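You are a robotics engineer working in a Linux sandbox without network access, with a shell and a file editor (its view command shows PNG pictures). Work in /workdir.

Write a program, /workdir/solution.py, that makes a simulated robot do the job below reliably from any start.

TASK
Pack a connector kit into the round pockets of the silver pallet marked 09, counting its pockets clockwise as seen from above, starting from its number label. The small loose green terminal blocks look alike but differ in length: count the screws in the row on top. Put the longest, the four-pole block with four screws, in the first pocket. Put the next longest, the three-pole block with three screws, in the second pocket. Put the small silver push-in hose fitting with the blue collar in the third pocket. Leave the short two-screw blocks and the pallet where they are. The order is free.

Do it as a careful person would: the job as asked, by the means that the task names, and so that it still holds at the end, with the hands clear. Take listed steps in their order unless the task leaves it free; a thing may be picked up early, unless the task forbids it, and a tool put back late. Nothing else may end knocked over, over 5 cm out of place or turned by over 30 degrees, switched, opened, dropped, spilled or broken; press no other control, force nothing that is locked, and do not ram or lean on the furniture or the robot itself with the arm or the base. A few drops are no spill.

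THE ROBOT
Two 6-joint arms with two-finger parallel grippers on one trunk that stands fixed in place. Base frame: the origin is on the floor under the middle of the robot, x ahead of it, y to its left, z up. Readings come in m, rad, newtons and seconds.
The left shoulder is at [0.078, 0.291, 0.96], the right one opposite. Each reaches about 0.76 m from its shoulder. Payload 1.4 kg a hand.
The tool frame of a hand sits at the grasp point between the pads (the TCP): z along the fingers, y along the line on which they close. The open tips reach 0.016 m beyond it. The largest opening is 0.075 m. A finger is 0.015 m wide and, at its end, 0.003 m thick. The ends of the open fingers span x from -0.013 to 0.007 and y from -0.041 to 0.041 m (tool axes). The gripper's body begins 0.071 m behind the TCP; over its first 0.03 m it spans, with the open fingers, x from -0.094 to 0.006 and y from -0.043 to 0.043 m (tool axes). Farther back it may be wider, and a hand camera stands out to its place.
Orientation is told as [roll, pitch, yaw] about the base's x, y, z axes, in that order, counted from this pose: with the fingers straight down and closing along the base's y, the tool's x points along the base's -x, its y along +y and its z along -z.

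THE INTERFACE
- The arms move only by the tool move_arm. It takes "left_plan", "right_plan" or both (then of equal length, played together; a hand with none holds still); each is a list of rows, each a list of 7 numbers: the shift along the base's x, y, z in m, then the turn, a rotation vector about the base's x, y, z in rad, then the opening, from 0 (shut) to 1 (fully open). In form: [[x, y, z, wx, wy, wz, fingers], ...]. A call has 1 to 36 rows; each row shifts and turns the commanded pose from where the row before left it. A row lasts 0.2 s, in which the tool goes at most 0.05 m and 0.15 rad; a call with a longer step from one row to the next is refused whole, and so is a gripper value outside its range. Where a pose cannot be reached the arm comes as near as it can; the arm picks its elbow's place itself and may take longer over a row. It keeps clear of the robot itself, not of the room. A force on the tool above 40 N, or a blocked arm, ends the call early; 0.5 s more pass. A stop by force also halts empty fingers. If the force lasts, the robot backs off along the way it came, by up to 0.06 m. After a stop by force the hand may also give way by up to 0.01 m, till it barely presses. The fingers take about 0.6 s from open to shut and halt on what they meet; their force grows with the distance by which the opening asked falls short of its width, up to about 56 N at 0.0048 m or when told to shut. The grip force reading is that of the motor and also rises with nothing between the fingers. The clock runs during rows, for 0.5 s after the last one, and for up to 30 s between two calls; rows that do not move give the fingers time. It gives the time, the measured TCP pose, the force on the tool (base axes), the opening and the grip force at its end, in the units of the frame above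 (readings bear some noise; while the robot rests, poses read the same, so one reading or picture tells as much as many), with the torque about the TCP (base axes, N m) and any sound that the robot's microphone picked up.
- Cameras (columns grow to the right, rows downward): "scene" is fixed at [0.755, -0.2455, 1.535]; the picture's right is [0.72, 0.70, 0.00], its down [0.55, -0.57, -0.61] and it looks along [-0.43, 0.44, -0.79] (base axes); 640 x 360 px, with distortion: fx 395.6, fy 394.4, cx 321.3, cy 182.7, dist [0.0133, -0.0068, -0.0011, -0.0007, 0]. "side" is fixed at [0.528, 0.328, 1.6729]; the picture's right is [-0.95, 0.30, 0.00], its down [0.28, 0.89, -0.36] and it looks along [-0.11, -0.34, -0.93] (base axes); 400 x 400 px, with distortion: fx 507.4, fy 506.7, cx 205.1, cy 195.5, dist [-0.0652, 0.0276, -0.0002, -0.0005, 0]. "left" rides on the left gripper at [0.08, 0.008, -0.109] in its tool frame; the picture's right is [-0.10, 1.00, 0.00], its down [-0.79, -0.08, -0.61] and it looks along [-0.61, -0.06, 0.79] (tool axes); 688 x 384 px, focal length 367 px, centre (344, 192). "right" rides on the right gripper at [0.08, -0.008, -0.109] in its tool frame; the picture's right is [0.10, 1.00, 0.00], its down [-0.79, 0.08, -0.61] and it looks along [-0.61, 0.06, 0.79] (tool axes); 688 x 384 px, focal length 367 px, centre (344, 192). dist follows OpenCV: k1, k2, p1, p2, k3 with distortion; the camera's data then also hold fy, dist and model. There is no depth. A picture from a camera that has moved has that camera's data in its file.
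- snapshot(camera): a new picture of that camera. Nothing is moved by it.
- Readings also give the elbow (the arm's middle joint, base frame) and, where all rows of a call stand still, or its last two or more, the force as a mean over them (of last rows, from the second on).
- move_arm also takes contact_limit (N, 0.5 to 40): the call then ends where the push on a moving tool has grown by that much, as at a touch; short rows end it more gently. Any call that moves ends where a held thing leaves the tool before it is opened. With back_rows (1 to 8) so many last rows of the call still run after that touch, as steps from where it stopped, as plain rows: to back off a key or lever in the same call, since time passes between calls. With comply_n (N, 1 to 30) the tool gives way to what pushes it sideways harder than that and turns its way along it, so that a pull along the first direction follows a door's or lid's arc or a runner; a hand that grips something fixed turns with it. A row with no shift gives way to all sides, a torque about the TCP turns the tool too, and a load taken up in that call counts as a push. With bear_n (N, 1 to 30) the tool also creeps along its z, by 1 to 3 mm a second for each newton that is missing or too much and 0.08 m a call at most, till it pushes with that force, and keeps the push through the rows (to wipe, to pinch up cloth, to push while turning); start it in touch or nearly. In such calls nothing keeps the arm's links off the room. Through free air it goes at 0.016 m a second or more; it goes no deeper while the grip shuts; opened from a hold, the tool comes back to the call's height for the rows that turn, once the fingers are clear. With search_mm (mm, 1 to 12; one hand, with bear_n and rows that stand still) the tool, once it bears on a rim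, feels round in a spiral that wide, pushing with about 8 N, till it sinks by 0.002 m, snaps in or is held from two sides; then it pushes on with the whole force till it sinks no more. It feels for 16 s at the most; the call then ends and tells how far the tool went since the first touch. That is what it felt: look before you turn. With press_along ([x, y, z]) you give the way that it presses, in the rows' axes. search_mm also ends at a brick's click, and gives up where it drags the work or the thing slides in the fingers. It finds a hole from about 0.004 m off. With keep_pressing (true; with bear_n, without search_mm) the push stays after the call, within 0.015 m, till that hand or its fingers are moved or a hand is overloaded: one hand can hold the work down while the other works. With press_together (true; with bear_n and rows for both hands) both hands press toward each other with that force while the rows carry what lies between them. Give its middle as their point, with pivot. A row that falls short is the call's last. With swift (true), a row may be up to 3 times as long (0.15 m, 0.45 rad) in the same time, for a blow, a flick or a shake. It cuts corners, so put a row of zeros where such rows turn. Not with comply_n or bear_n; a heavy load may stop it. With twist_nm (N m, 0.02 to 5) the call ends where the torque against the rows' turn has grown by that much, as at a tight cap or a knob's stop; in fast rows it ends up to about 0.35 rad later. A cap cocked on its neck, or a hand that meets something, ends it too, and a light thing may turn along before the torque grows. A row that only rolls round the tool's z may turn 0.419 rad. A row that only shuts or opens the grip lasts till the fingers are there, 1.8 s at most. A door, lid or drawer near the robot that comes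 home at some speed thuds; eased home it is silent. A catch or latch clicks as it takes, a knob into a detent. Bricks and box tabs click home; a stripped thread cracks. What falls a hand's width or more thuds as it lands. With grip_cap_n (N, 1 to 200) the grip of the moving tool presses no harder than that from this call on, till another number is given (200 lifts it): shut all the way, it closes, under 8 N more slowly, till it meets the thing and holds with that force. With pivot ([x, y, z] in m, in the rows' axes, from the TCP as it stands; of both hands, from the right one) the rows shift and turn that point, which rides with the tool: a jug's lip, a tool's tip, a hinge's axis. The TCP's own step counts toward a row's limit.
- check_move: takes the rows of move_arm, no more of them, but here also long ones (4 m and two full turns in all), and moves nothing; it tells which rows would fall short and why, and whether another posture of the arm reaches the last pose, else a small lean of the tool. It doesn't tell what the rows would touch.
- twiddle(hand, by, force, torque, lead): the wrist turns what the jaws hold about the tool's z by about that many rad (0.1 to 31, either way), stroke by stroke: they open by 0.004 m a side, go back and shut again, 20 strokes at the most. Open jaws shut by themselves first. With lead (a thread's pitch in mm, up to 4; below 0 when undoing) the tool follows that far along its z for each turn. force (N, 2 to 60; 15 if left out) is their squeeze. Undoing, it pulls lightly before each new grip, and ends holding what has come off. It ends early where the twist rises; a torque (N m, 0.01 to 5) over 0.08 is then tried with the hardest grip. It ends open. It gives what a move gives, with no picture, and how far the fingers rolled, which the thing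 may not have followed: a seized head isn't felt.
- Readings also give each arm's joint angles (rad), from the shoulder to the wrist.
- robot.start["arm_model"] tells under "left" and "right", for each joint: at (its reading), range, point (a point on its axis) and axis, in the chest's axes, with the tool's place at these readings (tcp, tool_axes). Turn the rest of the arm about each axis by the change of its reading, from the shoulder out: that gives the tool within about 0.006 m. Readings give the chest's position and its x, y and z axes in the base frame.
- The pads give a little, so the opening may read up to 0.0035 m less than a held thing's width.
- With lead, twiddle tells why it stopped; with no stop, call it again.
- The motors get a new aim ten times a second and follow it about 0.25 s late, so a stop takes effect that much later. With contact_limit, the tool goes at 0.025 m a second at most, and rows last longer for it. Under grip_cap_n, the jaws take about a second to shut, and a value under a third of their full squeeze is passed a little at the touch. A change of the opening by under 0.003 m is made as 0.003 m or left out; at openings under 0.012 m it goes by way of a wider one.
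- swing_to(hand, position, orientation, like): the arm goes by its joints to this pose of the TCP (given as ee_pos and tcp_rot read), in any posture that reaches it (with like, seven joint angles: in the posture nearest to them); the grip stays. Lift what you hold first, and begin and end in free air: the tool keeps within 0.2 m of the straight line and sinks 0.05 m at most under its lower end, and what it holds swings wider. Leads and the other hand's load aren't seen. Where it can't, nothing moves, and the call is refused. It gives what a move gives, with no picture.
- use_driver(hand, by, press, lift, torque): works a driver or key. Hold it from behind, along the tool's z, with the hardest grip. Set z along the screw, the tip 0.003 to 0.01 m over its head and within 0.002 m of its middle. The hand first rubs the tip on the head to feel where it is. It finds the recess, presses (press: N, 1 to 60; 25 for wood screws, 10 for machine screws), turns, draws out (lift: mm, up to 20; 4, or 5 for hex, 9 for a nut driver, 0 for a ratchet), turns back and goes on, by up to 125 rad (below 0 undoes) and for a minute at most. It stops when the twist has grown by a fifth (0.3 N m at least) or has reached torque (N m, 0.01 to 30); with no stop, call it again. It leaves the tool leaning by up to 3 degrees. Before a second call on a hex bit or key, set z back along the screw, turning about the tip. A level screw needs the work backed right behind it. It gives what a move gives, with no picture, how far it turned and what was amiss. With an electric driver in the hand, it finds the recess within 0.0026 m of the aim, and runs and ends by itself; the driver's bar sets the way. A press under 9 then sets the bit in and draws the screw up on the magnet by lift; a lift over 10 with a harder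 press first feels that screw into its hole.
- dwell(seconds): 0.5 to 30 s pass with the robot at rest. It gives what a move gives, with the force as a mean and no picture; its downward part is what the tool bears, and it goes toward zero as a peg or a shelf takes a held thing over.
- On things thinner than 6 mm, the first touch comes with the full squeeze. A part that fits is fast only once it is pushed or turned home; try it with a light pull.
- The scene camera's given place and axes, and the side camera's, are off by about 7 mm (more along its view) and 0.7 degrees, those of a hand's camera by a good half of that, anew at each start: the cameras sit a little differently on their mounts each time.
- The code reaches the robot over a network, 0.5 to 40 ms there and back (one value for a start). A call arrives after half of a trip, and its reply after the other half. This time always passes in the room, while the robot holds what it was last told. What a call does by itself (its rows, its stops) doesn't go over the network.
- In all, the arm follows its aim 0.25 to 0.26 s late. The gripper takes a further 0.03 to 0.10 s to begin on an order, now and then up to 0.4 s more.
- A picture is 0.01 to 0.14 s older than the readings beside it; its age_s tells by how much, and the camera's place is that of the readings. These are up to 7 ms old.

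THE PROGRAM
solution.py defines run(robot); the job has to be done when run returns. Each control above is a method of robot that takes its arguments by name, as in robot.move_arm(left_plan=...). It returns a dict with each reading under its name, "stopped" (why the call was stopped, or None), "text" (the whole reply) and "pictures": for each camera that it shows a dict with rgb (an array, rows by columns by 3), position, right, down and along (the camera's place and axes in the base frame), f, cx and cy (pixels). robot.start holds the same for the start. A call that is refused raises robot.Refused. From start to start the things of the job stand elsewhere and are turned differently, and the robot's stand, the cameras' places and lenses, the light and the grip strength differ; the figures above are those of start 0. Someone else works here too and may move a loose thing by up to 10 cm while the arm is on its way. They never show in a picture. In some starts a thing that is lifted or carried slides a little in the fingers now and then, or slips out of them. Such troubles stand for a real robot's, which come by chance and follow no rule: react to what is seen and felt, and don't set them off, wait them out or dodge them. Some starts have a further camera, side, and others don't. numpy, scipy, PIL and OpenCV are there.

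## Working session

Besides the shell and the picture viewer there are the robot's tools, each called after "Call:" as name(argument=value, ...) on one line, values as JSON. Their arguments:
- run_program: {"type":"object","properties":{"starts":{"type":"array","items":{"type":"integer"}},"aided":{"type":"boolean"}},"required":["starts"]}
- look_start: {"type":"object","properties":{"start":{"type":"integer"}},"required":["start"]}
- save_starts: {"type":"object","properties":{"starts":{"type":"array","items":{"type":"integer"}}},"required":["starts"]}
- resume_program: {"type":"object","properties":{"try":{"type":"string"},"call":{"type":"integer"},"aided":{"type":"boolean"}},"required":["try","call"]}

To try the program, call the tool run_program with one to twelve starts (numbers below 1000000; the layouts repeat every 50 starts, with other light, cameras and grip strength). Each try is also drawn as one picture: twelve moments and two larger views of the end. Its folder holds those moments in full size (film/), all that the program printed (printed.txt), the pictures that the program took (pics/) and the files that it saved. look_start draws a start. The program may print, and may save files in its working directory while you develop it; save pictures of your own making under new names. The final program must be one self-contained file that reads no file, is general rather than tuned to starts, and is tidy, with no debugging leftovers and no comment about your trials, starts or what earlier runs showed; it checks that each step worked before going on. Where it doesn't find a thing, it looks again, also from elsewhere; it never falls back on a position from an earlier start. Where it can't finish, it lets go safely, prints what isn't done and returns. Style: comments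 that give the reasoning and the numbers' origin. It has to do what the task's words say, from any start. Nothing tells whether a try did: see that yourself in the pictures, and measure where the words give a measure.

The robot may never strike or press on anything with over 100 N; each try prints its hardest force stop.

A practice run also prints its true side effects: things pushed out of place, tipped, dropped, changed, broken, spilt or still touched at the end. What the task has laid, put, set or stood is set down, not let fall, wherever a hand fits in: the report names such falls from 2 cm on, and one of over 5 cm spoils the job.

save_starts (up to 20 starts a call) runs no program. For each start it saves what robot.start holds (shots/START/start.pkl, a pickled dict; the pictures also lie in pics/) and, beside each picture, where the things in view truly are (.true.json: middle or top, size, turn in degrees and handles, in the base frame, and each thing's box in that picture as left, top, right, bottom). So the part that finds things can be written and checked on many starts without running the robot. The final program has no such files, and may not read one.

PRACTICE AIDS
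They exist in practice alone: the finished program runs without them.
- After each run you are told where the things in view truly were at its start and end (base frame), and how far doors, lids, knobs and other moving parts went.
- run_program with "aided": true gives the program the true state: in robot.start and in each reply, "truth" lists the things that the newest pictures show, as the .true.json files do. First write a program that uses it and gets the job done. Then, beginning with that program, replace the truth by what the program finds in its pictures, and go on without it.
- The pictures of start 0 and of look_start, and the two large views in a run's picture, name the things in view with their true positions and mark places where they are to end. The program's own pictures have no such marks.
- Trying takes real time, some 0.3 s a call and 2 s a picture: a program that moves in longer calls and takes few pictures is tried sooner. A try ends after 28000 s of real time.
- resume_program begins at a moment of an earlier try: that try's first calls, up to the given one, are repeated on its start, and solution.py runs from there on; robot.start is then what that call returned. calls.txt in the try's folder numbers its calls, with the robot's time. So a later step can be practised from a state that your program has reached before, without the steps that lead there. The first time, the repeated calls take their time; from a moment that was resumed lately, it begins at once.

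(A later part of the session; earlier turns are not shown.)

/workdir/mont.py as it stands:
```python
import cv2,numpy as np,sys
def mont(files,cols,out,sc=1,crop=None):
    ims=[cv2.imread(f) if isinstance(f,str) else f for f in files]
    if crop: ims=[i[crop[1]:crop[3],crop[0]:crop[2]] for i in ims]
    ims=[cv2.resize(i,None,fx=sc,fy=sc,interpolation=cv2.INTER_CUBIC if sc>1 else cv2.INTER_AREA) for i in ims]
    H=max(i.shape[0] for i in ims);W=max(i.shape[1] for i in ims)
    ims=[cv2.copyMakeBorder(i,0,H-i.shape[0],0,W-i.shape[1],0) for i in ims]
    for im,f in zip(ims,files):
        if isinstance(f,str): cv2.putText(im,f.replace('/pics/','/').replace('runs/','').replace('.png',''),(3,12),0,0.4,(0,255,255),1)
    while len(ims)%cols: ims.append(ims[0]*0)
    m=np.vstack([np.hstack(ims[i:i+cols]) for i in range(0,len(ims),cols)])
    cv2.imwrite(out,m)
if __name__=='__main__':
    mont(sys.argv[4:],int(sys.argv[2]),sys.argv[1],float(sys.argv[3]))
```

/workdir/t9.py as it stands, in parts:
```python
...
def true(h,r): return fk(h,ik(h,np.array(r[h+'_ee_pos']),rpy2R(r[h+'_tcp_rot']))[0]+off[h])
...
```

```bash
cd /workdir && cat solution.py && ls runs runs/* | head -80 && cat shots/0/pics/000_right.true.json | head -c 3000
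```

```text
import numpy as np
from scipy.spatial.transform import Rotation as Rot
DOWN=np.diag([-1.,1,-1])
def rv(v): return Rot.from_rotvec(v).as_matrix()
def rpy2R(r): return Rot.from_euler('xyz',r).as_matrix()@DOWN
def R2rpy(R): return Rot.from_matrix(R@DOWN).as_euler('xyz')
J=[0,1,3,4,5,6]
class Arm:
    def __init__(s,m,chest=(0,0,.96)):
        s.at=np.array(m['at'])[J]; s.rng=np.array(m['range'])[J]
        s.pt=np.array(m['point'])[J]+chest; s.ax=np.array(m['axis'])[J]; s.ax/=np.linalg.norm(s.ax,axis=1)[:,None]
        s.tcp=np.array(m['tcp'])+chest; s.R=Rot.from_matrix(np.array(m['tool_axes']).T).as_matrix()
    def fk(s,q,jac=False):
        R=np.eye(3);t=np.zeros(3);P=[];A=[]
        for i in range(6):
            P.append(R@s.pt[i]+t);A.append(R@s.ax[i])
            r=rv(s.ax[i]*(q[i]-s.at[i])); t=t+R@(s.pt[i]-r@s.pt[i]); R=R@r
        p=R@s.tcp+t
        if jac:
            A=np.array(A);P=np.array(P)
            return p,R@s.R,np.vstack([np.cross(A,p-P).T,A.T]),P
        return p,R@s.R
def ik(h,p,R):
    """R (...,3,3) -> q1(az),q2,q3,q4,q5(wrist yaw),q6(roll), slack"""
    b=np.array([.06,.3 if h=='left' else -.3,.96])
    x=R[...,0];z=R[...,2]
    W=p-.1663*z-.044*x-b
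    az=np.arctan2(W[...,1],W[...,0]);c,s=np.cos(az),np.sin(az)
    zr=z[...,0]*c+z[...,1]*s; zt=-z[...,0]*s+z[...,1]*c
    S=np.arctan2(zr,z[...,2])%(2*np.pi)
    r=np.hypot(W[...,0],W[...,1])-.02-.074*np.sin(S); hh=W[...,2]-.074*np.cos(S)
    D=np.hypot(r,hh);L1,L2=.264,.25224
    e=np.arccos(np.clip((D*D-L1*L1-L2*L2)/(2*L1*L2),-1,1))
    q2=np.arctan2(r,hh)-np.arctan2(L2*np.sin(e),L1+L2*np.cos(e));q3=e+.2402
    x0=np.stack([np.cos(S)*c,np.cos(S)*s,-np.sin(S)],-1)
    roll=np.arctan2(np.sum(np.cross(x0,x)*z,-1),np.sum(x0*x,-1))
    return np.stack([az,q2,q3,S-q2-q3,np.arcsin(zt),roll],-1),L1+L2-D
def Ry(a): c,s=np.cos(a),np.sin(a); return np.array([[c,0,s],[0,1,0],[-s,0,c]])
def Rz(a): c,s=np.cos(a),np.sin(a); return np.array([[c,-s,0],[s,c,0],[0,0,1]])
def Rx(a): c,s=np.cos(a),np.sin(a); return np.array([[1,0,0],[0,c,-s],[0,s,c]])
def fk(h,q,full=False):
    b=np.array([.06,.3 if h=='left' else -.3,.96])
    A=Rz(q[0]);p1=b+A@[.02,0,0]
    p2=p1+A@Ry(q[1])@[0,0,.264]
    p3=p2+A@Ry(q[1]+q[2])@[-.06,0,.245]
    B=A@Ry(q[1]+q[2]+q[3]);W=p3+B@[0,0,.074]
    C=B@Rx(-q[4]);R=C@Rz(q[5]);p=W+R@[.044,0,.1663]
    if full: return p,R,np.array([b,p1,p2,p3,W,W]),np.array([A[:,2],A[:,1],A[:,1],A[:,1],-B[:,0],C[:,2]])
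    return p,R
def grav(h,q):
    p,R,P,A=fk(h,q,True)
    ms=[(1.2,(P[1]+P[2])/2,1),(1.0,(P[2]+P[3])/2,2),(.45,(P[3]+P[4])/2,3),(.4,P[4],4),(.6,P[4]+R@[0,0,.07],5)]
    return np.array([sum(m*A[j]@np.cross(c-P[j],[0,0,-9.81]) for m,c,k in ms if k>=j) for j in range(6)])
import pickle,time
np.set_printoptions(precision=1,suppress=True,linewidth=170)
def O(y,t,r=0): return Rot.from_euler('ZYX',[y,-t,r],degrees=True).as_matrix()@DOWN
def feas(h,p,R):
    q,sl=ik(h,p,R); return sl>.005 and abs(q[3])<1.48 and abs(q[5])<1.95 and abs(q[4])<1.2
def run(robot):
    st=robot.start; log=[]
    cmd={h:ik(h,np.array(st[h+'_ee_pos']),rpy2R(st[h+'_tcp_rot']))[0] for h in ('left','right')}
    def go(h,p,R,g=1,**k):
        q=ik(h,np.array(p),R)[0];n=int(abs(q-cmd[h]).max()/.07)+2
        n=min(n,36)
        P=[fk(h,cmd[h]+(q-cmd[h])*t) for t in np.linspace(0,1,n+1)]
        r=robot.move_arm(**{h+'_plan':[list(b[0]-a[0])+list(Rot.from_matrix(b[1]@a[1].T).as_rotvec())+[g] for a,b in zip(P,P[1:])]},**k)
        cmd[h]=q
        if 'reach' in r['text'] or r['stopped']: print(r['text'][-400:])
        log.append(dict(h=h,cmd=(p,R),r=r))
        return r
    def snap(c):
        r=robot.snapshot(camera=c); log[-1].setdefault('pics',{}).update(r['pictures'])
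    T={t['name']:t for t in st['truth']}
    P=np.array(T['conveyor pallet']['centre'])+[0,0,.018]
    def view(h,P,yaw,th,d,g=1,v=(-.42,0,.9),zmin=.84):
        az=np.degrees(np.arctan2(P[1]-(.3 if h=='left' else -.3),P[0]-.06))
        for dt in range(0,30,3):
            R=O(az+yaw,th+dt);p=P-R@v*d-R@[.08,0,-.109]
            if feas(h,p,R) and p[2]>zmin and (p+R@[.08,0,-.109])[2]>zmin+.01:
                go(h,p,R,g);snap(h);return
    h='right'
    for yaw,th,d in ((0,10,.34),(0,20,.26),(-25,15,.3),(25,15,.3),(0,35,.28),(0,10,.22)): view(h,P,yaw,th,d,zmin=.87)
    go(h,[.4,-.1,.95],O(20,20))
    for n in ('three-pole terminal block','four-pole terminal block','push-in fitting'):
        c=np.array(T[n]['centre'])
        for yaw,th,d,g in ((0,5,.26,1),(-20,10,.18,.6),(60,5,.18,.6),(-60,5,.18,1),(0,35,.19,.5)): view(h,c,yaw,th,d,g,zmin=.835)
    go(h,[.36,-.17,1.0],O(0,10))
    go('right',[.33,-.10,1.0],O(90,45))
    go('left',[.42,.05,.95],O(0,0)); snap('right');snap('left')
    pickle.dump(dict(log=log,truth=T),open('log.pkl','wb'))
runs:
003_start0
004_start22
004_start9
005_start9
006_start0
006_start14
006_start21
006_start3

runs/003_start0:
calls.txt
film
film.png
log.pkl
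pics
printed.txt
solution.py

runs/004_start22:
calls.txt
film
film.png
log.pkl
pics
printed.txt
solution.py

runs/004_start9:
calls.txt
film
film.png
log.pkl
pics
printed.txt
solution.py

runs/005_start9:
calls.txt
film
film.png
log.pkl
pics
printed.txt
solution.py

runs/006_start0:
calls.txt
film
film.png
log.pkl
pics
printed.txt
solution.py

runs/006_start14:
calls.txt
film
film.png
log.pkl
pics
printed.txt
solution.py

runs/006_start21:
calls.txt
film
film.png
log.pkl
pics
printed.txt
solution.py

runs/006_start3:
calls.txt
film
film.png
log.pkl
pics
printed.txt
{"time_s": 0.0, "things": [{"name": "four-pole terminal block", "centre": [0.586, -0.06, 0.787], "size": [0.02, 0.014, 0.018], "yaw": -90.0, "tilt": 90, "foot_top_z": [0.78, 0.794], "box": [342, 278, 358, 294]}, {"name": "front right pocket of pallet nine", "top": [0.557, 0.213, 0.811], "size": [0.042, 0.042], "yaw": 73.0}, {"name": "three-pole terminal block", "centre": [0.496, -0.04, 0.787], "size": [0.015, 0.014, 0.018], "yaw": -90.0, "tilt": 90, "foot_top_z": [0.78, 0.794], "box": [365, 232, 379, 249]}, {"name": "front left pocket of pallet nine", "top": [0.537, 0.145, 0.811], "size": [0.042, 0.042], "yaw": 73.0}, {"name": "push-in fitting", "centre": [0.473, -0.078, 0.79], "size": [0.012, 0.014, 0.02], "yaw": 90.0, "tilt": 0, "foot_top_z": [0.78, 0.799], "box": [337, 216, 349, 235]}, {"name": "rear left pocket of pallet nine", "top": [0.423, 0.179, 0.811], "size": [0.042, 0.042], "yaw": 73.0}, {"name": "conveyor pallet", "centre": [0.498, 0.196, 0.797], "size": [0.132, 0.186, 0.035], "yaw": 73.0, "tilt": 0, "foot_top_z": [0.78, 0.815], "box": [508, 189, 663, 302]}, {"name": "two-pole terminal block", "centre": [0.576, -0.13, 0.787], "size": [0.01, 0.014, 0.018], "yaw": -90.0, "tilt": 90, "foot_top_z": [0.78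, 0.794], "box": [295, 271, 303, 287]}, {"name": "capacitor", "centre": [0.692, 0.152, 0.796], "size": [0.018, 0.018, 0.029], "yaw": -87.0, "tilt": 0, "foot_top_z": [0.782, 0.811]}]}
```

View /workdir/start0/pics/000_scene.png

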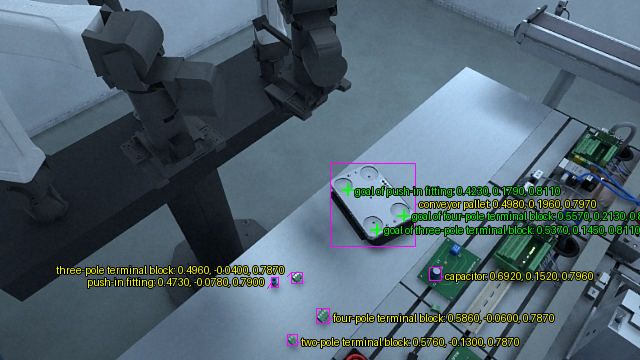

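```bash
cd /workdir && ls runs/003_start0/pics runs/006_start0/pics | grep png | tr '\n' ' ' && python3 mont.py v/a.png 2 1 runs/003_start0/pics/006_right.png runs/003_start0/pics/010_right.png runs/003_start0/pics/015_right.png runs/003_start0/pics/020_right.png && cat t10.py
```

```text
000_left.png 000_right.png 000_scene.png 000_side.png 002_right.png 004_right.png 006_right.png 007_scene.png 008_side.png 010_right.png 012_right.png 015_right.png 018_right.png 020_right.png 021_scene.png 024_left.png 027_left.png 029_left.png 031_left.png 032_scene.png 035_left.png 000_left.png 000_right.png 000_scene.png 000_side.png 002_right.png 004_right.png 007_right.png 009_right.png 012_right.png 014_right.png 018_right.png 020_right.png 023_right.png 026_right.png 028_right.png 031_right.png 033_right.png 036_right.png 038_right.png 041_right.png 043_right.png 046_right.png 048_right.png 053_right.png 054_left.png from vis0 import *
import pickle
from mont import *
np.set_printoptions(precision=1,suppress=True,linewidth=170)
ZO=np.array([.0145,.011,.007,.002,-.003,-.008,-.014,-.02,-.027,-.034,-.041,-.048,-.055])
T0=np.interp(-ZO,[-.0158,-.008,0,.013,.025,.04,.06],[.002,.004,.006,.009,.014,.02,.03])
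ZI=np.array([.0145,.011,.007,.002,-.003,-.008,-.014,-.02,-.027])
B0=np.interp(-ZI,[-.0158,0,.035],[-.005,-.018,-.05])
def pts(s,gap):
    T=s[:13];Y=s[13:22];zt=s[22]
    out=np.c_[T*0+.0065,T,ZO];inn=np.c_[B0,Y,ZI]
    X=np.vstack([out[::-1],[[.0065,.001,zt]],inn]);Tn=np.gradient(X,axis=0)
    Tn[:13]=np.gradient(X[:13],axis=0);Tn[14:]=np.gradient(X[14:],axis=0);Tn[13]=[0,-1,0]
    X=X+[0,gap/2,0]
    return np.vstack([X,X*[1,-1,1]]),np.vstack([Tn,-Tn*[1,-1,1]])
s=np.r_[T0,B0*0,.0158]
data=[]
def add(h,r,p,key):
    c,R=camof(p);Re=rpy2R(r[h+'_tcp_rot'])
    data.append(dict(rgb=p['rgb'],c=Re.T@(c-r[h+'_ee_pos']),R=Re.T@R,gap=r[h+'_finger_gap'],key=key,h=h))
for k in range(40):
    d=pickle.load(open(f'shots/{k}/start.pkl','rb'))
    for h in ('left','right'): add(h,d,d['pictures'][h],(k,h))
for k in (0,3,14,21):
    for e in pickle.load(open(f'runs/006_start{k}/log.pkl','rb'))['log'][6:16]:
        if 'pics' in e and e['r']['right_finger_gap']<.07: add('right',e['r'],e['pics']['right'],(k,'right'))
def edges(G,u,n,rad):
    t=np.arange(-rad-.5,rad+.51,.25)
    pr=samp(G,u[:,None]+t[None,:,None]*n[:,None]); d=pr[:,4:]-pr[:,:-4];tt=t[2:-2]
    k=d.argmax(1);return u+tt[k][:,None]*n,np.clip(d.max(1)/3,0,1)*(u[:,1]<335)
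M={}
for it in range(6):
    for d in data:
        G=cv2.GaussianBlur(d['rgb'].astype(np.float32).mean(2),(0,0),.8);G=np.minimum(G,np.inf)
        X,Tn=pts(s,d['gap'])
        pose=lambda x:(d['c']+x[:3],rv(x[3:])@d['R'])
        if d['key'] not in M:
            L=np.log(cv2.GaussianBlur(G,(0,0),1.5)+5);gx=cv2.Sobel(L,-1,1,0)/8;gy=cv2.Sobel(L,-1,0,1)/8;m=np.hypot(gx,gy)+.03;gx=np.pad(gx/m,60);gy=np.pad(gy/m,60)
            best=None
            for da in np.arange(-.02,.021,.003):
                x=np.r_[d['R'][:,2]*da,0,0,0];u,n=pmodel(X,Tn,*pose(x));S=0
                for (a,b),k in zip(np.round(u).astype(int),n):
                    if 0<=a<688 and b<380: S=S+gx[b+25:b+96,a+25:a+96]*k[0]+gy[b+25:b+96,a+25:a+96]*k[1]
                j,i=np.unravel_index(S.argmax(),S.shape)
                if best is None or S.max()>best[0]: best=(S.max(),x-np.r_[(d['R'][:,0]*(i-35)+d['R'][:,1]*(j-35))*.125/367,0,0,0])
            M[d['key']]=best[1]
        x=M[d['key']]
        for rad in ((6,4,3) if it<2 else (2,)):
            u,n=pmodel(X,Tn,*pose(x));tg,w=edges(G,u,n,rad)
            if d['gap']>.07:
                x=least_squares(lambda x:np.r_[w*np.sum((proj(X,*pose(x))-tg)*n,1),x/np.r_[[.01]*3,[.007]*3]*(3 if it<2 else .7)],x,loss='soft_l1').x
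        M[d['key']]=x;d['obs']=(tg,n,w)
    A=np.array(list(M.values()));mean=A.mean(0)
    print('mean',mean*1e3,'sd',A.std(0)*1e3)
    for k in M: M[k]=M[k]-mean*[0,1,0,1,1,1]*0
    def res(s):
        return np.concatenate([d['obs'][2]*np.sum((proj(pts(s,d['gap'])[0],d['c']+M[d['key']][:3],rv(M[d['key']][3:])@d['R'])-d['obs'][0])*d['obs'][1],1) for d in data]+[[(s[22]-.0158)*1e6,(s[13]-0)*3e4]])
    r=least_squares(res,s,loss='soft_l1',x_scale=.001);s=r.x;print(np.median(abs(r.fun)),s*1e3)
print(np.median(abs(r.fun[:-2].reshape(len(data),-1)),1)[80:].round(2))
ims=[]
for d in (data[0],data[11],data[81],data[-1]):
    im=d['rgb'][...,::-1].copy();u=proj(pts(s,d['gap'])[0],d['c']+M[d['key']][:3],rv(M[d['key']][3:])@d['R'])
    for p in u: cv2.circle(im,tuple(np.round(p).astype(int).tolist()),1,(0,0,255),-1)
    ims.append(im[110:])
mont(ims,2,'v/a.png')
print({k:v*1e3 for k,v in M.items() if k[0] in (9,22)})
pickle.dump((s,M),open('finger.pkl','wb'))
```

View /workdir/v/a.png

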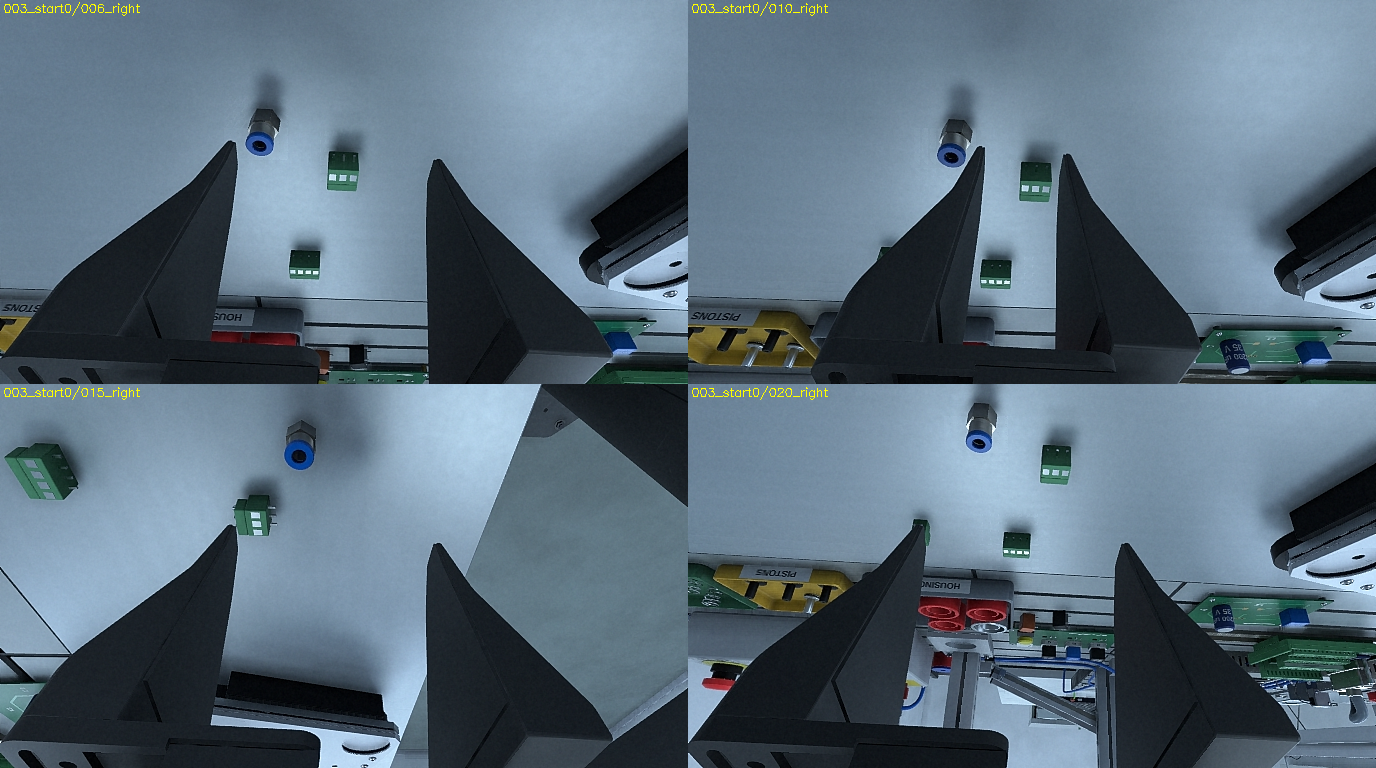

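```bash
cd /workdir && cat > t14.py <<'E'
from mont import *
import cv2
L=[('runs/003_start0/pics/006_right.png',343,170),('runs/003_start0/pics/006_right.png',305,265),('runs/003_start0/pics/015_right.png',42,88),('runs/003_start0/pics/015_right.png',255,130),('runs/003_start0/pics/015_right.png',301,62),('runs/003_start0/pics/006_right.png',262,132),('runs/003_start0/pics/020_right.png',368,80),('runs/003_start0/pics/020_right.png',293,44)]
ims=[]
for f,x,y in L:
    im=cv2.imread(f);im=cv2.copyMakeBorder(im,50,50,50,50,0)
    c=im[y+50-42:y+50+42,x+50-42:x+50+42].astype(float)
    ims.append(np.clip(255*(c/255)**.7,0,255).astype(np.uint8))
mont(ims,4,'v/a.png',4)
E
python3 t14.py
```

```text
(no output)
```

View /workdir/v/a.png

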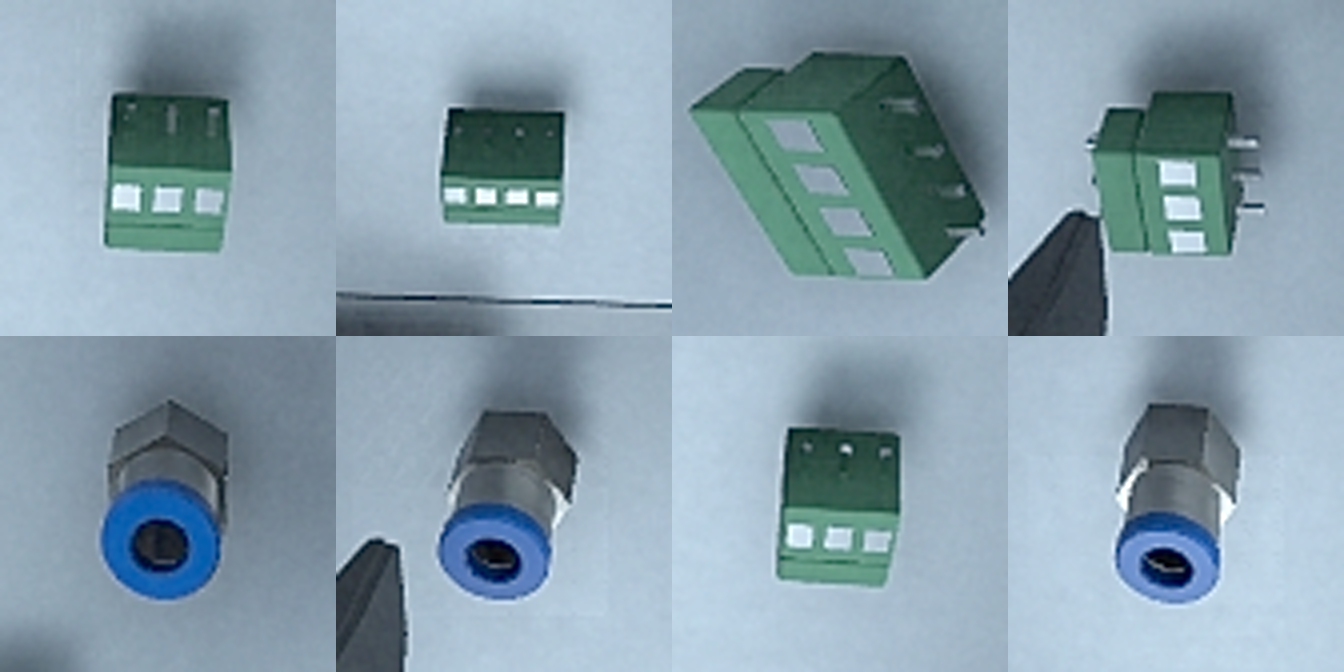

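```bash
cd /workdir && cat > t15.py <<'E'
import pickle,json,cv2,numpy as np
from mont import *
def chroma(rgb):
    f=cv2.GaussianBlur(rgb.astype(np.float32),(0,0),.6)
    top=f[:300:4,::4].reshape(-1,3);lum=top.mean(1)
    sel=top[(lum>np.percentile(lum,60))&(top.max(1)<250)]
    w=np.median(sel/sel.mean(1)[:,None],0)
    r,g,b=np.moveaxis(np.log(f/w+.08*np.median(sel)),2,0)
    return g-(r+b)/2-abs(r-b)/4, b-np.maximum(r,g),w,np.median(sel)
ims=[];ims2=[]
for k in range(40):
    d=pickle.load(open(f'shots/{k}/start.pkl','rb'));rgb=d['pictures']['right']['rgb']
    G,B,w,l=chroma(rgb)
    T={t['name']:t for t in json.load(open(f'shots/{k}/pics/000_right.true.json'))['things']}
    s=f'{k} w={w.round(2)} l={l:.0f}'
    for n,C in (('four-pole terminal block',G),('three-pole terminal block',G),('push-in fitting',B)):
        if n in T and 'box' in T[n]:
            a,b,c,e=T[n]['box'];p=C[max(b,0):e,max(a,0):c]
            if p.size==0: continue
            s+=f' | {n[:4]} {np.percentile(p,[50,90]).round(2)}'
            if n[0]!='f':
                x,y=(a+c)//2,(b+e)//2
                cr=lambda I:cv2.copyMakeBorder(I,30,30,30,30,0)[y+14:y+46,x+14:x+46]
                if 0<=x<688 and 0<=y<384:
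                    (ims if n[0]=='t' else ims2).append(np.hstack([cr(rgb[...,::-1].copy()),cr(cv2.cvtColor(np.clip(C*400+50,0,255).astype(np.uint8),8))]))
    s+=f' bg {np.percentile(G[100:200],[50,99]).round(2)} {np.percentile(B[100:200],[50,99]).round(2)}'
    print(s)
mont(ims+ims2,8,'v/a.png',2.6)
E
python3 t15.py
```

```text
0 w=[0.85 1.01 1.14] l=157 | four [0.19 0.32] | thre [0.21 0.32] | push [0.03 0.48] bg [-0.    0.03] [-0.    0.09]
1 w=[0.88 1.   1.11] l=147 | four [0.15 0.29] | thre [0.18 0.3 ] bg [0.01 0.02] [-0.    0.08]
2 w=[0.91 0.99 1.1 ] l=150 | four [0.11 0.29] | thre [0.16 0.29] | push [-0.02  0.36] bg [0.   0.03] [0.   0.08]
3 w=[0.89 0.99 1.12] l=128 | four [0.14 0.31] | thre [0.12 0.31] bg [0.01 0.03] [-0.01  0.04]
4 w=[0.89 0.99 1.12] l=160 | thre [0.09 0.27] bg [0.01 0.03] [-0.01  0.04]
5 w=[0.9  0.99 1.11] l=130 | four [0.08 0.23] | thre [0.1  0.26] | push [0.   0.39] bg [0.   0.04] [0.   0.06]
6 w=[0.97 0.98 1.05] l=151 | thre [0.14 0.3 ] | push [-0.01  0.45] bg [0.01 0.03] [-0.01  0.05]
7 w=[0.9  0.99 1.11] l=135 | thre [0.13 0.3 ] | push [-0.    0.02] bg [0.01 0.04] [-0.    0.07]
8 w=[0.92 1.   1.08] l=108 | thre [0.15 0.32] bg [0.01 0.04] [-0.01  0.06]
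9 w=[0.94 0.99 1.07] l=163 | four [0.21 0.32] | thre [0.21 0.32] | push [0.01 0.44] bg [-0.    0.03] [0.   0.05]
10 w=[0.86 1.   1.13] l=125 | four [0.18 0.33] | thre [0.18 0.31] | push [0.03 0.52] bg [-0.    0.03] [-0.    0.09]
11 w=[0.96 0.99 1.04] l=132 | thre [0.13 0.31] bg [0.01 0.03] [-0.01  0.03]
12 w=[0.93 0.99 1.08] l=148 | four [0.13 0.29] | thre [0.16 0.27] | push [0.06 0.5 ] bg [0.   0.02] [-0.    0.09]
13 w=[0.88 0.99 1.13] l=123 | thre [0.08 0.28] bg [0.01 0.03] [-0.    0.05]
14 w=[0.84 1.   1.16] l=171 | four [0.14 0.26] | thre [0.17 0.29] | push [0.05 0.5 ] bg [-0.    0.03] [0.   0.08]
15 w=[0.92 1.   1.08] l=142 | four [0.11 0.27] | thre [0.1  0.25] bg [0.01 0.04] [-0.01  0.04]
16 w=[0.88 1.   1.12] l=150 | four [0.16 0.32] | thre [0.14 0.28] | push [0.07 0.53] bg [0.   0.03] [-0.    0.08]
17 w=[0.89 1.   1.1 ] l=146 | thre [0.17 0.3 ] bg [0.01 0.03] [-0.    0.04]
18 w=[0.9  0.99 1.11] l=169 | four [0.15 0.28] | thre [0.15 0.27] | push [-0.01  0.29] bg [-0.    0.03] [0.   0.05]
19 w=[0.92 0.99 1.09] l=122 | thre [0.1  0.27] bg [0.01 0.03] [-0.01  0.03]
20 w=[0.93 1.   1.07] l=157 | thre [0.16 0.31] | push [-0.    0.43] bg [0.   0.04] [-0.    0.06]
21 w=[0.89 0.98 1.12] l=154 | four [0.17 0.32] | thre [0.19 0.31] | push [0.01 0.42] bg [-0.    0.02] [-0.    0.05]
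22 w=[0.91 0.98 1.12] l=175 | four [0.16 0.29] | thre [0.17 0.29] | push [0.01 0.36] bg [-0.    0.02] [0.  0.1]
23 w=[0.91 0.98 1.11] l=132 | thre [0.1 0.3] | push [-0.01  0.5 ] bg [-0.    0.03] [0.   0.06]
24 w=[0.88 0.99 1.13] l=153 | thre [0.09 0.27] | push [-0.01  0.46] bg [0.   0.04] [-0.    0.07]
25 w=[0.91 0.99 1.09] l=129 | thre [0.11 0.29] | push [0.01 0.37] bg [0.01 0.03] [-0.01  0.03]
26 w=[0.91 0.99 1.09] l=160 | four [0.18 0.3 ] | thre [0.18 0.3 ] | push [0.01 0.35] bg [-0.    0.03] [-0.    0.08]
27 w=[0.93 0.99 1.08] l=141 | thre [0.09 0.28] bg [0.01 0.03] [-0.01  0.04]
28 w=[0.89 1.   1.11] l=154 | four [0.18 0.32] | thre [0.2  0.32] | push [0.   0.34] bg [-0.    0.02] [-0.    0.06]
29 w=[0.9  1.01 1.09] l=164 | four [0.19 0.31] | thre [0.11 0.2 ] | push [0.01 0.42] bg [-0.    0.03] [0.   0.08]
30 w=[0.88 0.99 1.13] l=165 | four [0.16 0.29] | thre [0.16 0.28] | push [0.02 0.44] bg [-0.    0.03] [-0.    0.08]
31 w=[0.9 1.  1.1] l=177 | four [0.14 0.29] | thre [0.03 0.23] bg [-0.    0.03] [-0.    0.03]
32 w=[0.89 0.99 1.12] l=133 | thre [0.13 0.3 ] | push [0.02 0.32] bg [0.01 0.03] [-0.    0.06]
33 w=[0.89 0.99 1.12] l=156 | thre [0.12 0.27] bg [0.01 0.03] [0.   0.05]
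34 w=[0.9  1.   1.11] l=182 | thre [0.09 0.28] | push [-0.   0.4] bg [0.   0.03] [-0.    0.04]
35 w=[0.85 1.01 1.13] l=116 | thre [-0.   0.1] | push [0.03 0.23] bg [0.01 0.03] [-0.01  0.05]
36 w=[0.88 1.01 1.12] l=156 | four [0.11 0.27] | thre [0.14 0.29] | push [-0.01  0.44] bg [0.01 0.03] [-0.    0.04]
37 w=[0.9 1.  1.1] l=153 | thre [0.11 0.29] bg [0.01 0.03] [-0.    0.04]
38 w=[0.88 0.99 1.13] l=169 | thre [0.1  0.28] | push [-0.    0.43] bg [0.   0.03] [-0.    0.06]
39 w=[0.87 1.   1.13] l=119 | thre [0.08 0.27] | push [0.01 0.18] bg [0.01 0.04] [-0.    0.06]
```

View /workdir/v/a.png

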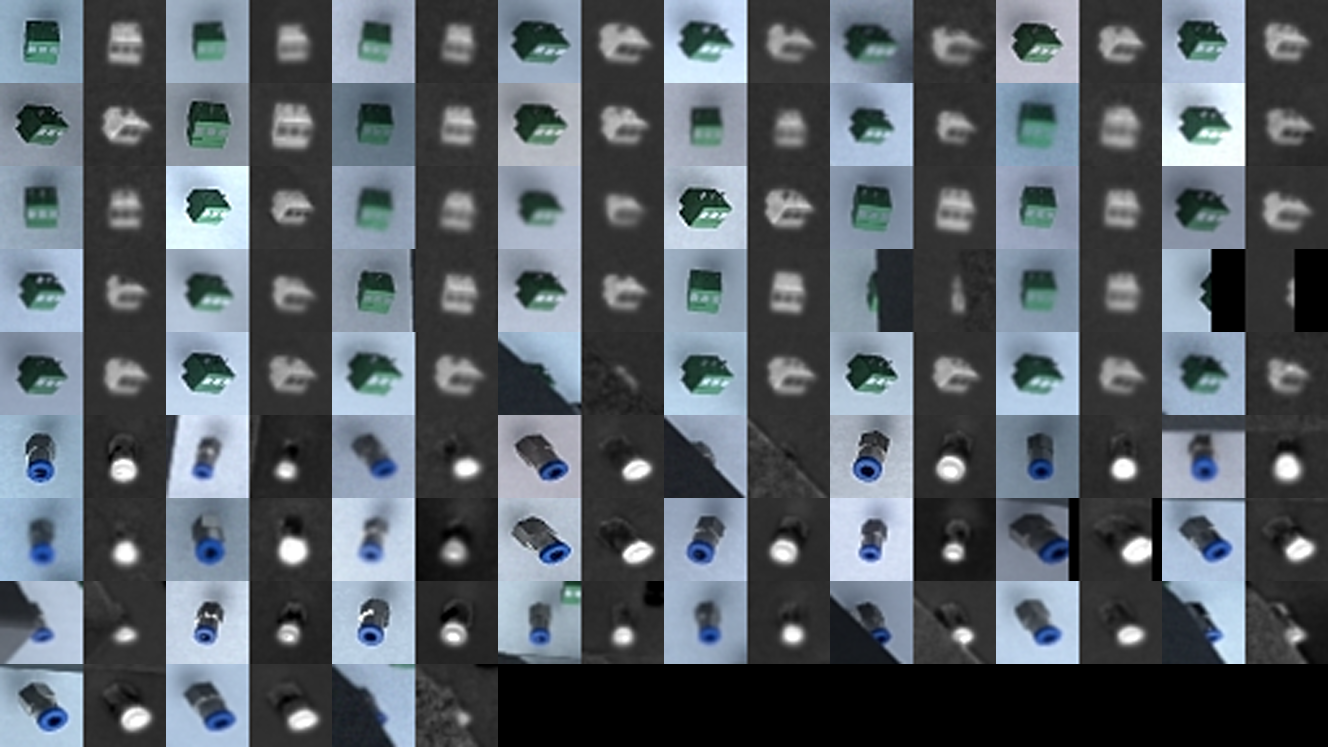

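```bash
cd /workdir && python3 - <<'E'
import pickle,numpy as np
L=pickle.load(open('runs/006_start3/log.pkl','rb'))
e=L['log'][1];print(e['r']['text']);p=e['pics']['right'];print({k:v for k,v in p.items() if k!='rgb'})
print({k:v for k,v in e['r'].items() if k not in('text','truth')})
for k in (0,1,2,3):
    d=pickle.load(open(f'shots/{k}/start.pkl','rb'));print(d['left_ee_pos'],d['left_tcp_rot'],d['right_ee_pos'],d['right_tcp_rot'])
E
cat runs/005_start9/printed.txt | tail -42
```

```text
t: 5.1
left_ee_pos: [0.3052, 0.1332, 1.007]
left_tcp_rot: [-0.007, 0.0, -0.004]
left_force: [0.6, -0.1, -0.7]
left_torque: [0.04, 0.01, 0.01]
left_finger_gap: 0.0751
left_grip_force: 0.0
left_joint angles: [0.52, 0.241, 0.0, 1.449, 1.45, 1.564, 0.517]
left_elbow: [0.1319, 0.259, 1.216]
right_ee_pos: [0.4817, 0.0712, 0.9523]
right_tcp_rot: [0.002, -0.567, 0.722]
right_force: [7.2, 7.1, 4.0]
right_torque: [-0.05, 0.09, 0.04]
right_finger_gap: 0.0751
right_grip_force: 0.1
right_joint angles: [0.721, 0.874, 0.0, 0.738, 0.962, 1.569, 0.0]
right_elbow: [0.2269, -0.1531, 1.1289]
right hand out of reach, approached as far as the arm can: row 1 (row 1: the arm would meet the other arm; short by 0.009 m and 0.017 rad)
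right joints allow a turn about the tool's z of: [2.094, 0.0]
chest position: [-0.0, 0.0001, 0.9598]
chest axes: [[1.0, 0.0, 0.0], [0.0, 1.0, 0.0], [0.0, 0.0, 1.0]]
{'position': array([ 0.3921, -0.0176,  1.0024]), 'right': array([-0.7201,  0.6919, -0.0525]), 'down': array([0.201 , 0.2803, 0.9386]), 'along': array([ 0.6641,  0.6654, -0.341 ]), 'f': 367.2, 'cx': 344.0, 'cy': 192.0, 'age_s': 0.035}
{'stopped': None, 't': 5.1, 'left_ee_pos': [0.3052, 0.1332, 1.007], 'left_tcp_rot': [-0.007, 0.0, -0.004], 'left_force': [0.6, -0.1, -0.7], 'left_torque': [0.04, 0.01, 0.01], 'left_finger_gap': 0.0751, 'left_grip_force': 0.0, 'left_joint angles': [0.52, 0.241, 0.0, 1.449, 1.45, 1.564, 0.517], 'left_elbow': [0.1319, 0.259, 1.216], 'right_ee_pos': [0.4817, 0.0712, 0.9523], 'right_tcp_rot': [0.002, -0.567, 0.722], 'right_force': [7.2, 7.1, 4.0], 'right_torque': [-0.05, 0.09, 0.04], 'right_finger_gap': 0.0751, 'right_grip_force': 0.1, 'right_joint angles': [0.721, 0.874, 0.0, 0.738, 0.962, 1.569, 0.0], 'right_elbow': [0.2269, -0.1531, 1.1289], 'right hand out of reach, approached as far as the arm can': 'row 1 (row 1: the arm would meet the other arm; short by 0.009 m and 0.017 rad)', "right joints allow a turn about the tool's z of": [2.094, 0.0], 'chest position': [-0.0, 0.0001, 0.9598], 'chest axes': [[1.0, 0.0, 0.0], [0.0, 1.0, 0.0], [0.0, 0.0, 1.0]], 'pictures': {}}
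[0.2983, 0.1486, 1.007] [-0.01, -0.003, -0.002] [0.2553, -0.0949, 1.0071] [0.009, 0.0, 0.004]
[0.2913, 0.1619, 1.0063] [-0.005, 0.002, -0.002] [0.3012, -0.1411, 1.0063] [0.005, 0.004, 0.005]
[0.2613, 0.077, 1.0072] [-0.012, -0.002, -0.003] [0.2979, -0.1497, 1.0071] [0.012, -0.005, -0.012]
[0.3054, 0.1328, 1.0069] [-0.007, -0.002, -0.004] [0.2697, -0.4517, 1.0043] [-0.01, 0.002, -0.005]
small r d [-2.  0.  0.] err [2.5 1.9 4.7] rot [ 0.2 -0.5  0.4] [0.6, 0.1, 0.5] 48.9
small r d [-2.  0.  0.] err [2.7 1.3 2.8] rot [ 0.1 -0.2  0.4] [2.4, 0.5, 0.7] 50.1
small r d [0. 2. 0.] err [1.7 0.3 2.1] rot [ 0.1 -0.1  0.4] [0.7, -0.1, 1.3] 51.2
small r d [0. 2. 0.] err [ 1.4 -0.9  1.8] rot [ 0.1 -0.1  0.2] [-0.6, -1.5, -0.1] 52.3
small r d [ 0. -2.  0.] err [1.8 0.5 1.7] rot [ 0.1 -0.1  0.1] [1.6, 0.6, 0.0] 53.5
small r d [ 0. -2.  0.] err [1.8 1.  1.6] rot [0.1 0.  0.1] [2.4, 1.3, 0.8] 54.6
small r d [ 0. -2.  0.] err [ 0.3  1.5 -0.2] rot [0.  0.3 0.1] [3.3, 2.3, -0.1] 55.7
slowdown r d [  0.   0. -20.] err [2.6 1.5 7.9] rot [ 0.2 -0.6 -0. ] [0.2, 0.1, 1.9] 58.6
hold r d [0. 0. 0.] err [2.6 1.4 7.8] rot [ 0.2 -0.6 -0. ] [0.7, 0.9, 1.6] 60.2
shut r d [0. 0. 0.] err [1.9 1.2 5.4] rot [ 0.2 -0.6 -0. ] [-2.5, 0.0, 1.0] 61.3
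open r d [0. 0. 0.] err [1.8 1.2 5.3] rot [ 0.2 -0.6 -0. ] [-1.4, -0.4, 0.8] 62.6
big r d [110. 102.  50.] err [ 2.3 -2.4  6.7] rot [ 0.3 -0.4  0.2] [-13.1, -4.8, -1.8] 64.5
hold r d [0. 0. 0.] err [ 2.4 -2.1  7.1] rot [ 0.3 -0.5  0.2] [-5.1, -3.0, -1.0] 65.2
hold r d [0. 0. 0.] err [ 2.4 -2.1  7.1] rot [ 0.3 -0.5  0.2] [-5.9, -2.9, -0.7] 65.9
hold r d [0. 0. 0.] err [ 2.4 -2.   7.1] rot [ 0.3 -0.5  0.2] [-6.5, -2.3, -0.1] 66.7
down r d [  0.   0. -30.] err [ 3.4 -1.  12.6] rot [ 0.4 -0.8  0.2] [0.6, -0.7, 2.0] 67.6
hold r d [0. 0. 0.] err [ 3.4 -1.  12.6] rot [ 0.4 -0.8  0.3] [0.1, -0.7, 1.5] 68.3
hold r d [0. 0. 0.] err [ 3.3 -1.  12.5] rot [ 0.4 -0.8  0.3] [0.7, 0.0, 2.3] 69.1
hold r d [0. 0. 0.] err [ 3.3 -1.  12.4] rot [ 0.4 -0.8  0.3] [-0.2, -0.6, 1.2] 69.8
hold10 r d [0. 0. 0.] err [ 3.1 -0.9 12.1] rot [ 0.4 -0.6  0.3] [0.5, 0.5, 1.5] 72.5
dwell [ 2.7 -0.9 11.6]
small r d [ 0.  0. -3.] err [ 2.7 -0.9 11.8] rot [ 0.3 -0.7  0.2] [-0.1, -0.6, 1.1] 77.2
small r d [ 0.  0. -3.] err [ 2.2 -0.8 11. ] rot [ 0.3 -0.5  0.2] [-0.4, -0.3, 1.0] 78.3
small r d [ 0.  0. -1.] err [ 2.  -0.7 10.3] rot [ 0.3 -0.5  0.2] [1.8, -0.2, 2.1] 79.4
small r d [ 0.  0. -1.] err [ 1.7 -1.   9.3] rot [ 0.3 -0.5  0.2] [0.9, -1.2, 1.5] 80.6
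small r d [0. 0. 2.] err [ 1.5 -0.8  7.3] rot [ 0.3 -0.5  0.2] [-2.9, -1.0, 0.6] 81.7
small r d [0. 0. 2.] err [ 1.4 -0.8  5.4] rot [ 0.3 -0.5  0.2] [-4.1, -1.6, -0.1] 82.8
small r d [0. 0. 2.] err [ 0.6 -1.   3.2] rot [ 0.2 -0.3  0.3] [-2.3, -0.4, 0.1] 84.0
small r d [0. 0. 2.] err [ 0.2 -1.4  0.7] rot [ 0.2 -0.2  0.3] [-2.0, -0.8, -0.7] 85.1
small r d [2. 0. 0.] err [ 0.2 -0.5  7. ] rot [ 0.3 -0.5  0.2] [-5.2, -1.9, -1.0] 86.2
small r d [2. 0. 0.] err [ 1.1 -0.1  7.3] rot [ 0.3 -0.7  0.2] [-7.5, -3.9, 0.0] 87.3
small r d [-2.  0.  0.] err [3.1 0.6 7.2] rot [ 0.3 -0.7  0.2] [0.7, -0.4, 0.2] 88.5
small r d [-2.  0.  0.] err [-0.3 -0.7 -3. ] rot [-0.1  0.6  0.2] [3.6, 1.7, -0.4] 89.6
small r d [0. 2. 0.] err [-0.5 -2.3 -3.1] rot [-0.1  0.6  0.2] [3.3, 0.8, -0.3] 90.8
small r d [0. 2. 0.] err [-1.4 -1.7 -3.2] rot [-0.1  0.6  0.2] [0.0, -1.0, -0.5] 91.9
small r d [ 0. -2.  0.] err [-0.3  0.  -2.7] rot [-0.1  0.4  0.1] [4.9, 1.9, 0.3] 93.0
small r d [ 0. -2.  0.] err [-1.3  0.  -5.3] rot [-0.1  0.6  0.1] [5.9, 1.8, -0.7] 94.1
small r d [ 0. -2.  0.] err [-1.   0.8 -5.2] rot [-0.1  0.6 -0. ] [3.6, 1.4, -0.3] 95.3
slowdown r d [  0.   0. -20.] err [1.7 1.  7.9] rot [ 0.3 -0.5 -0.1] [0.3, 0.8, 1.5] 98.2
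hold r d [0. 0. 0.] err [1.7 0.9 7.8] rot [ 0.3 -0.5 -0.1] [0.2, -0.2, 1.3] 99.7
shut r d [0. 0. 0.] err [1.9 0.5 7.7] rot [ 0.3 -0.5 -0.1] [-0.9, 0.1, 1.2] 100.9
open r d [0. 0. 0.] err [1.8 0.3 7.5] rot [ 0.3 -0.5 -0.1] [-2.4, -0.8, 0.8] 102.0
```

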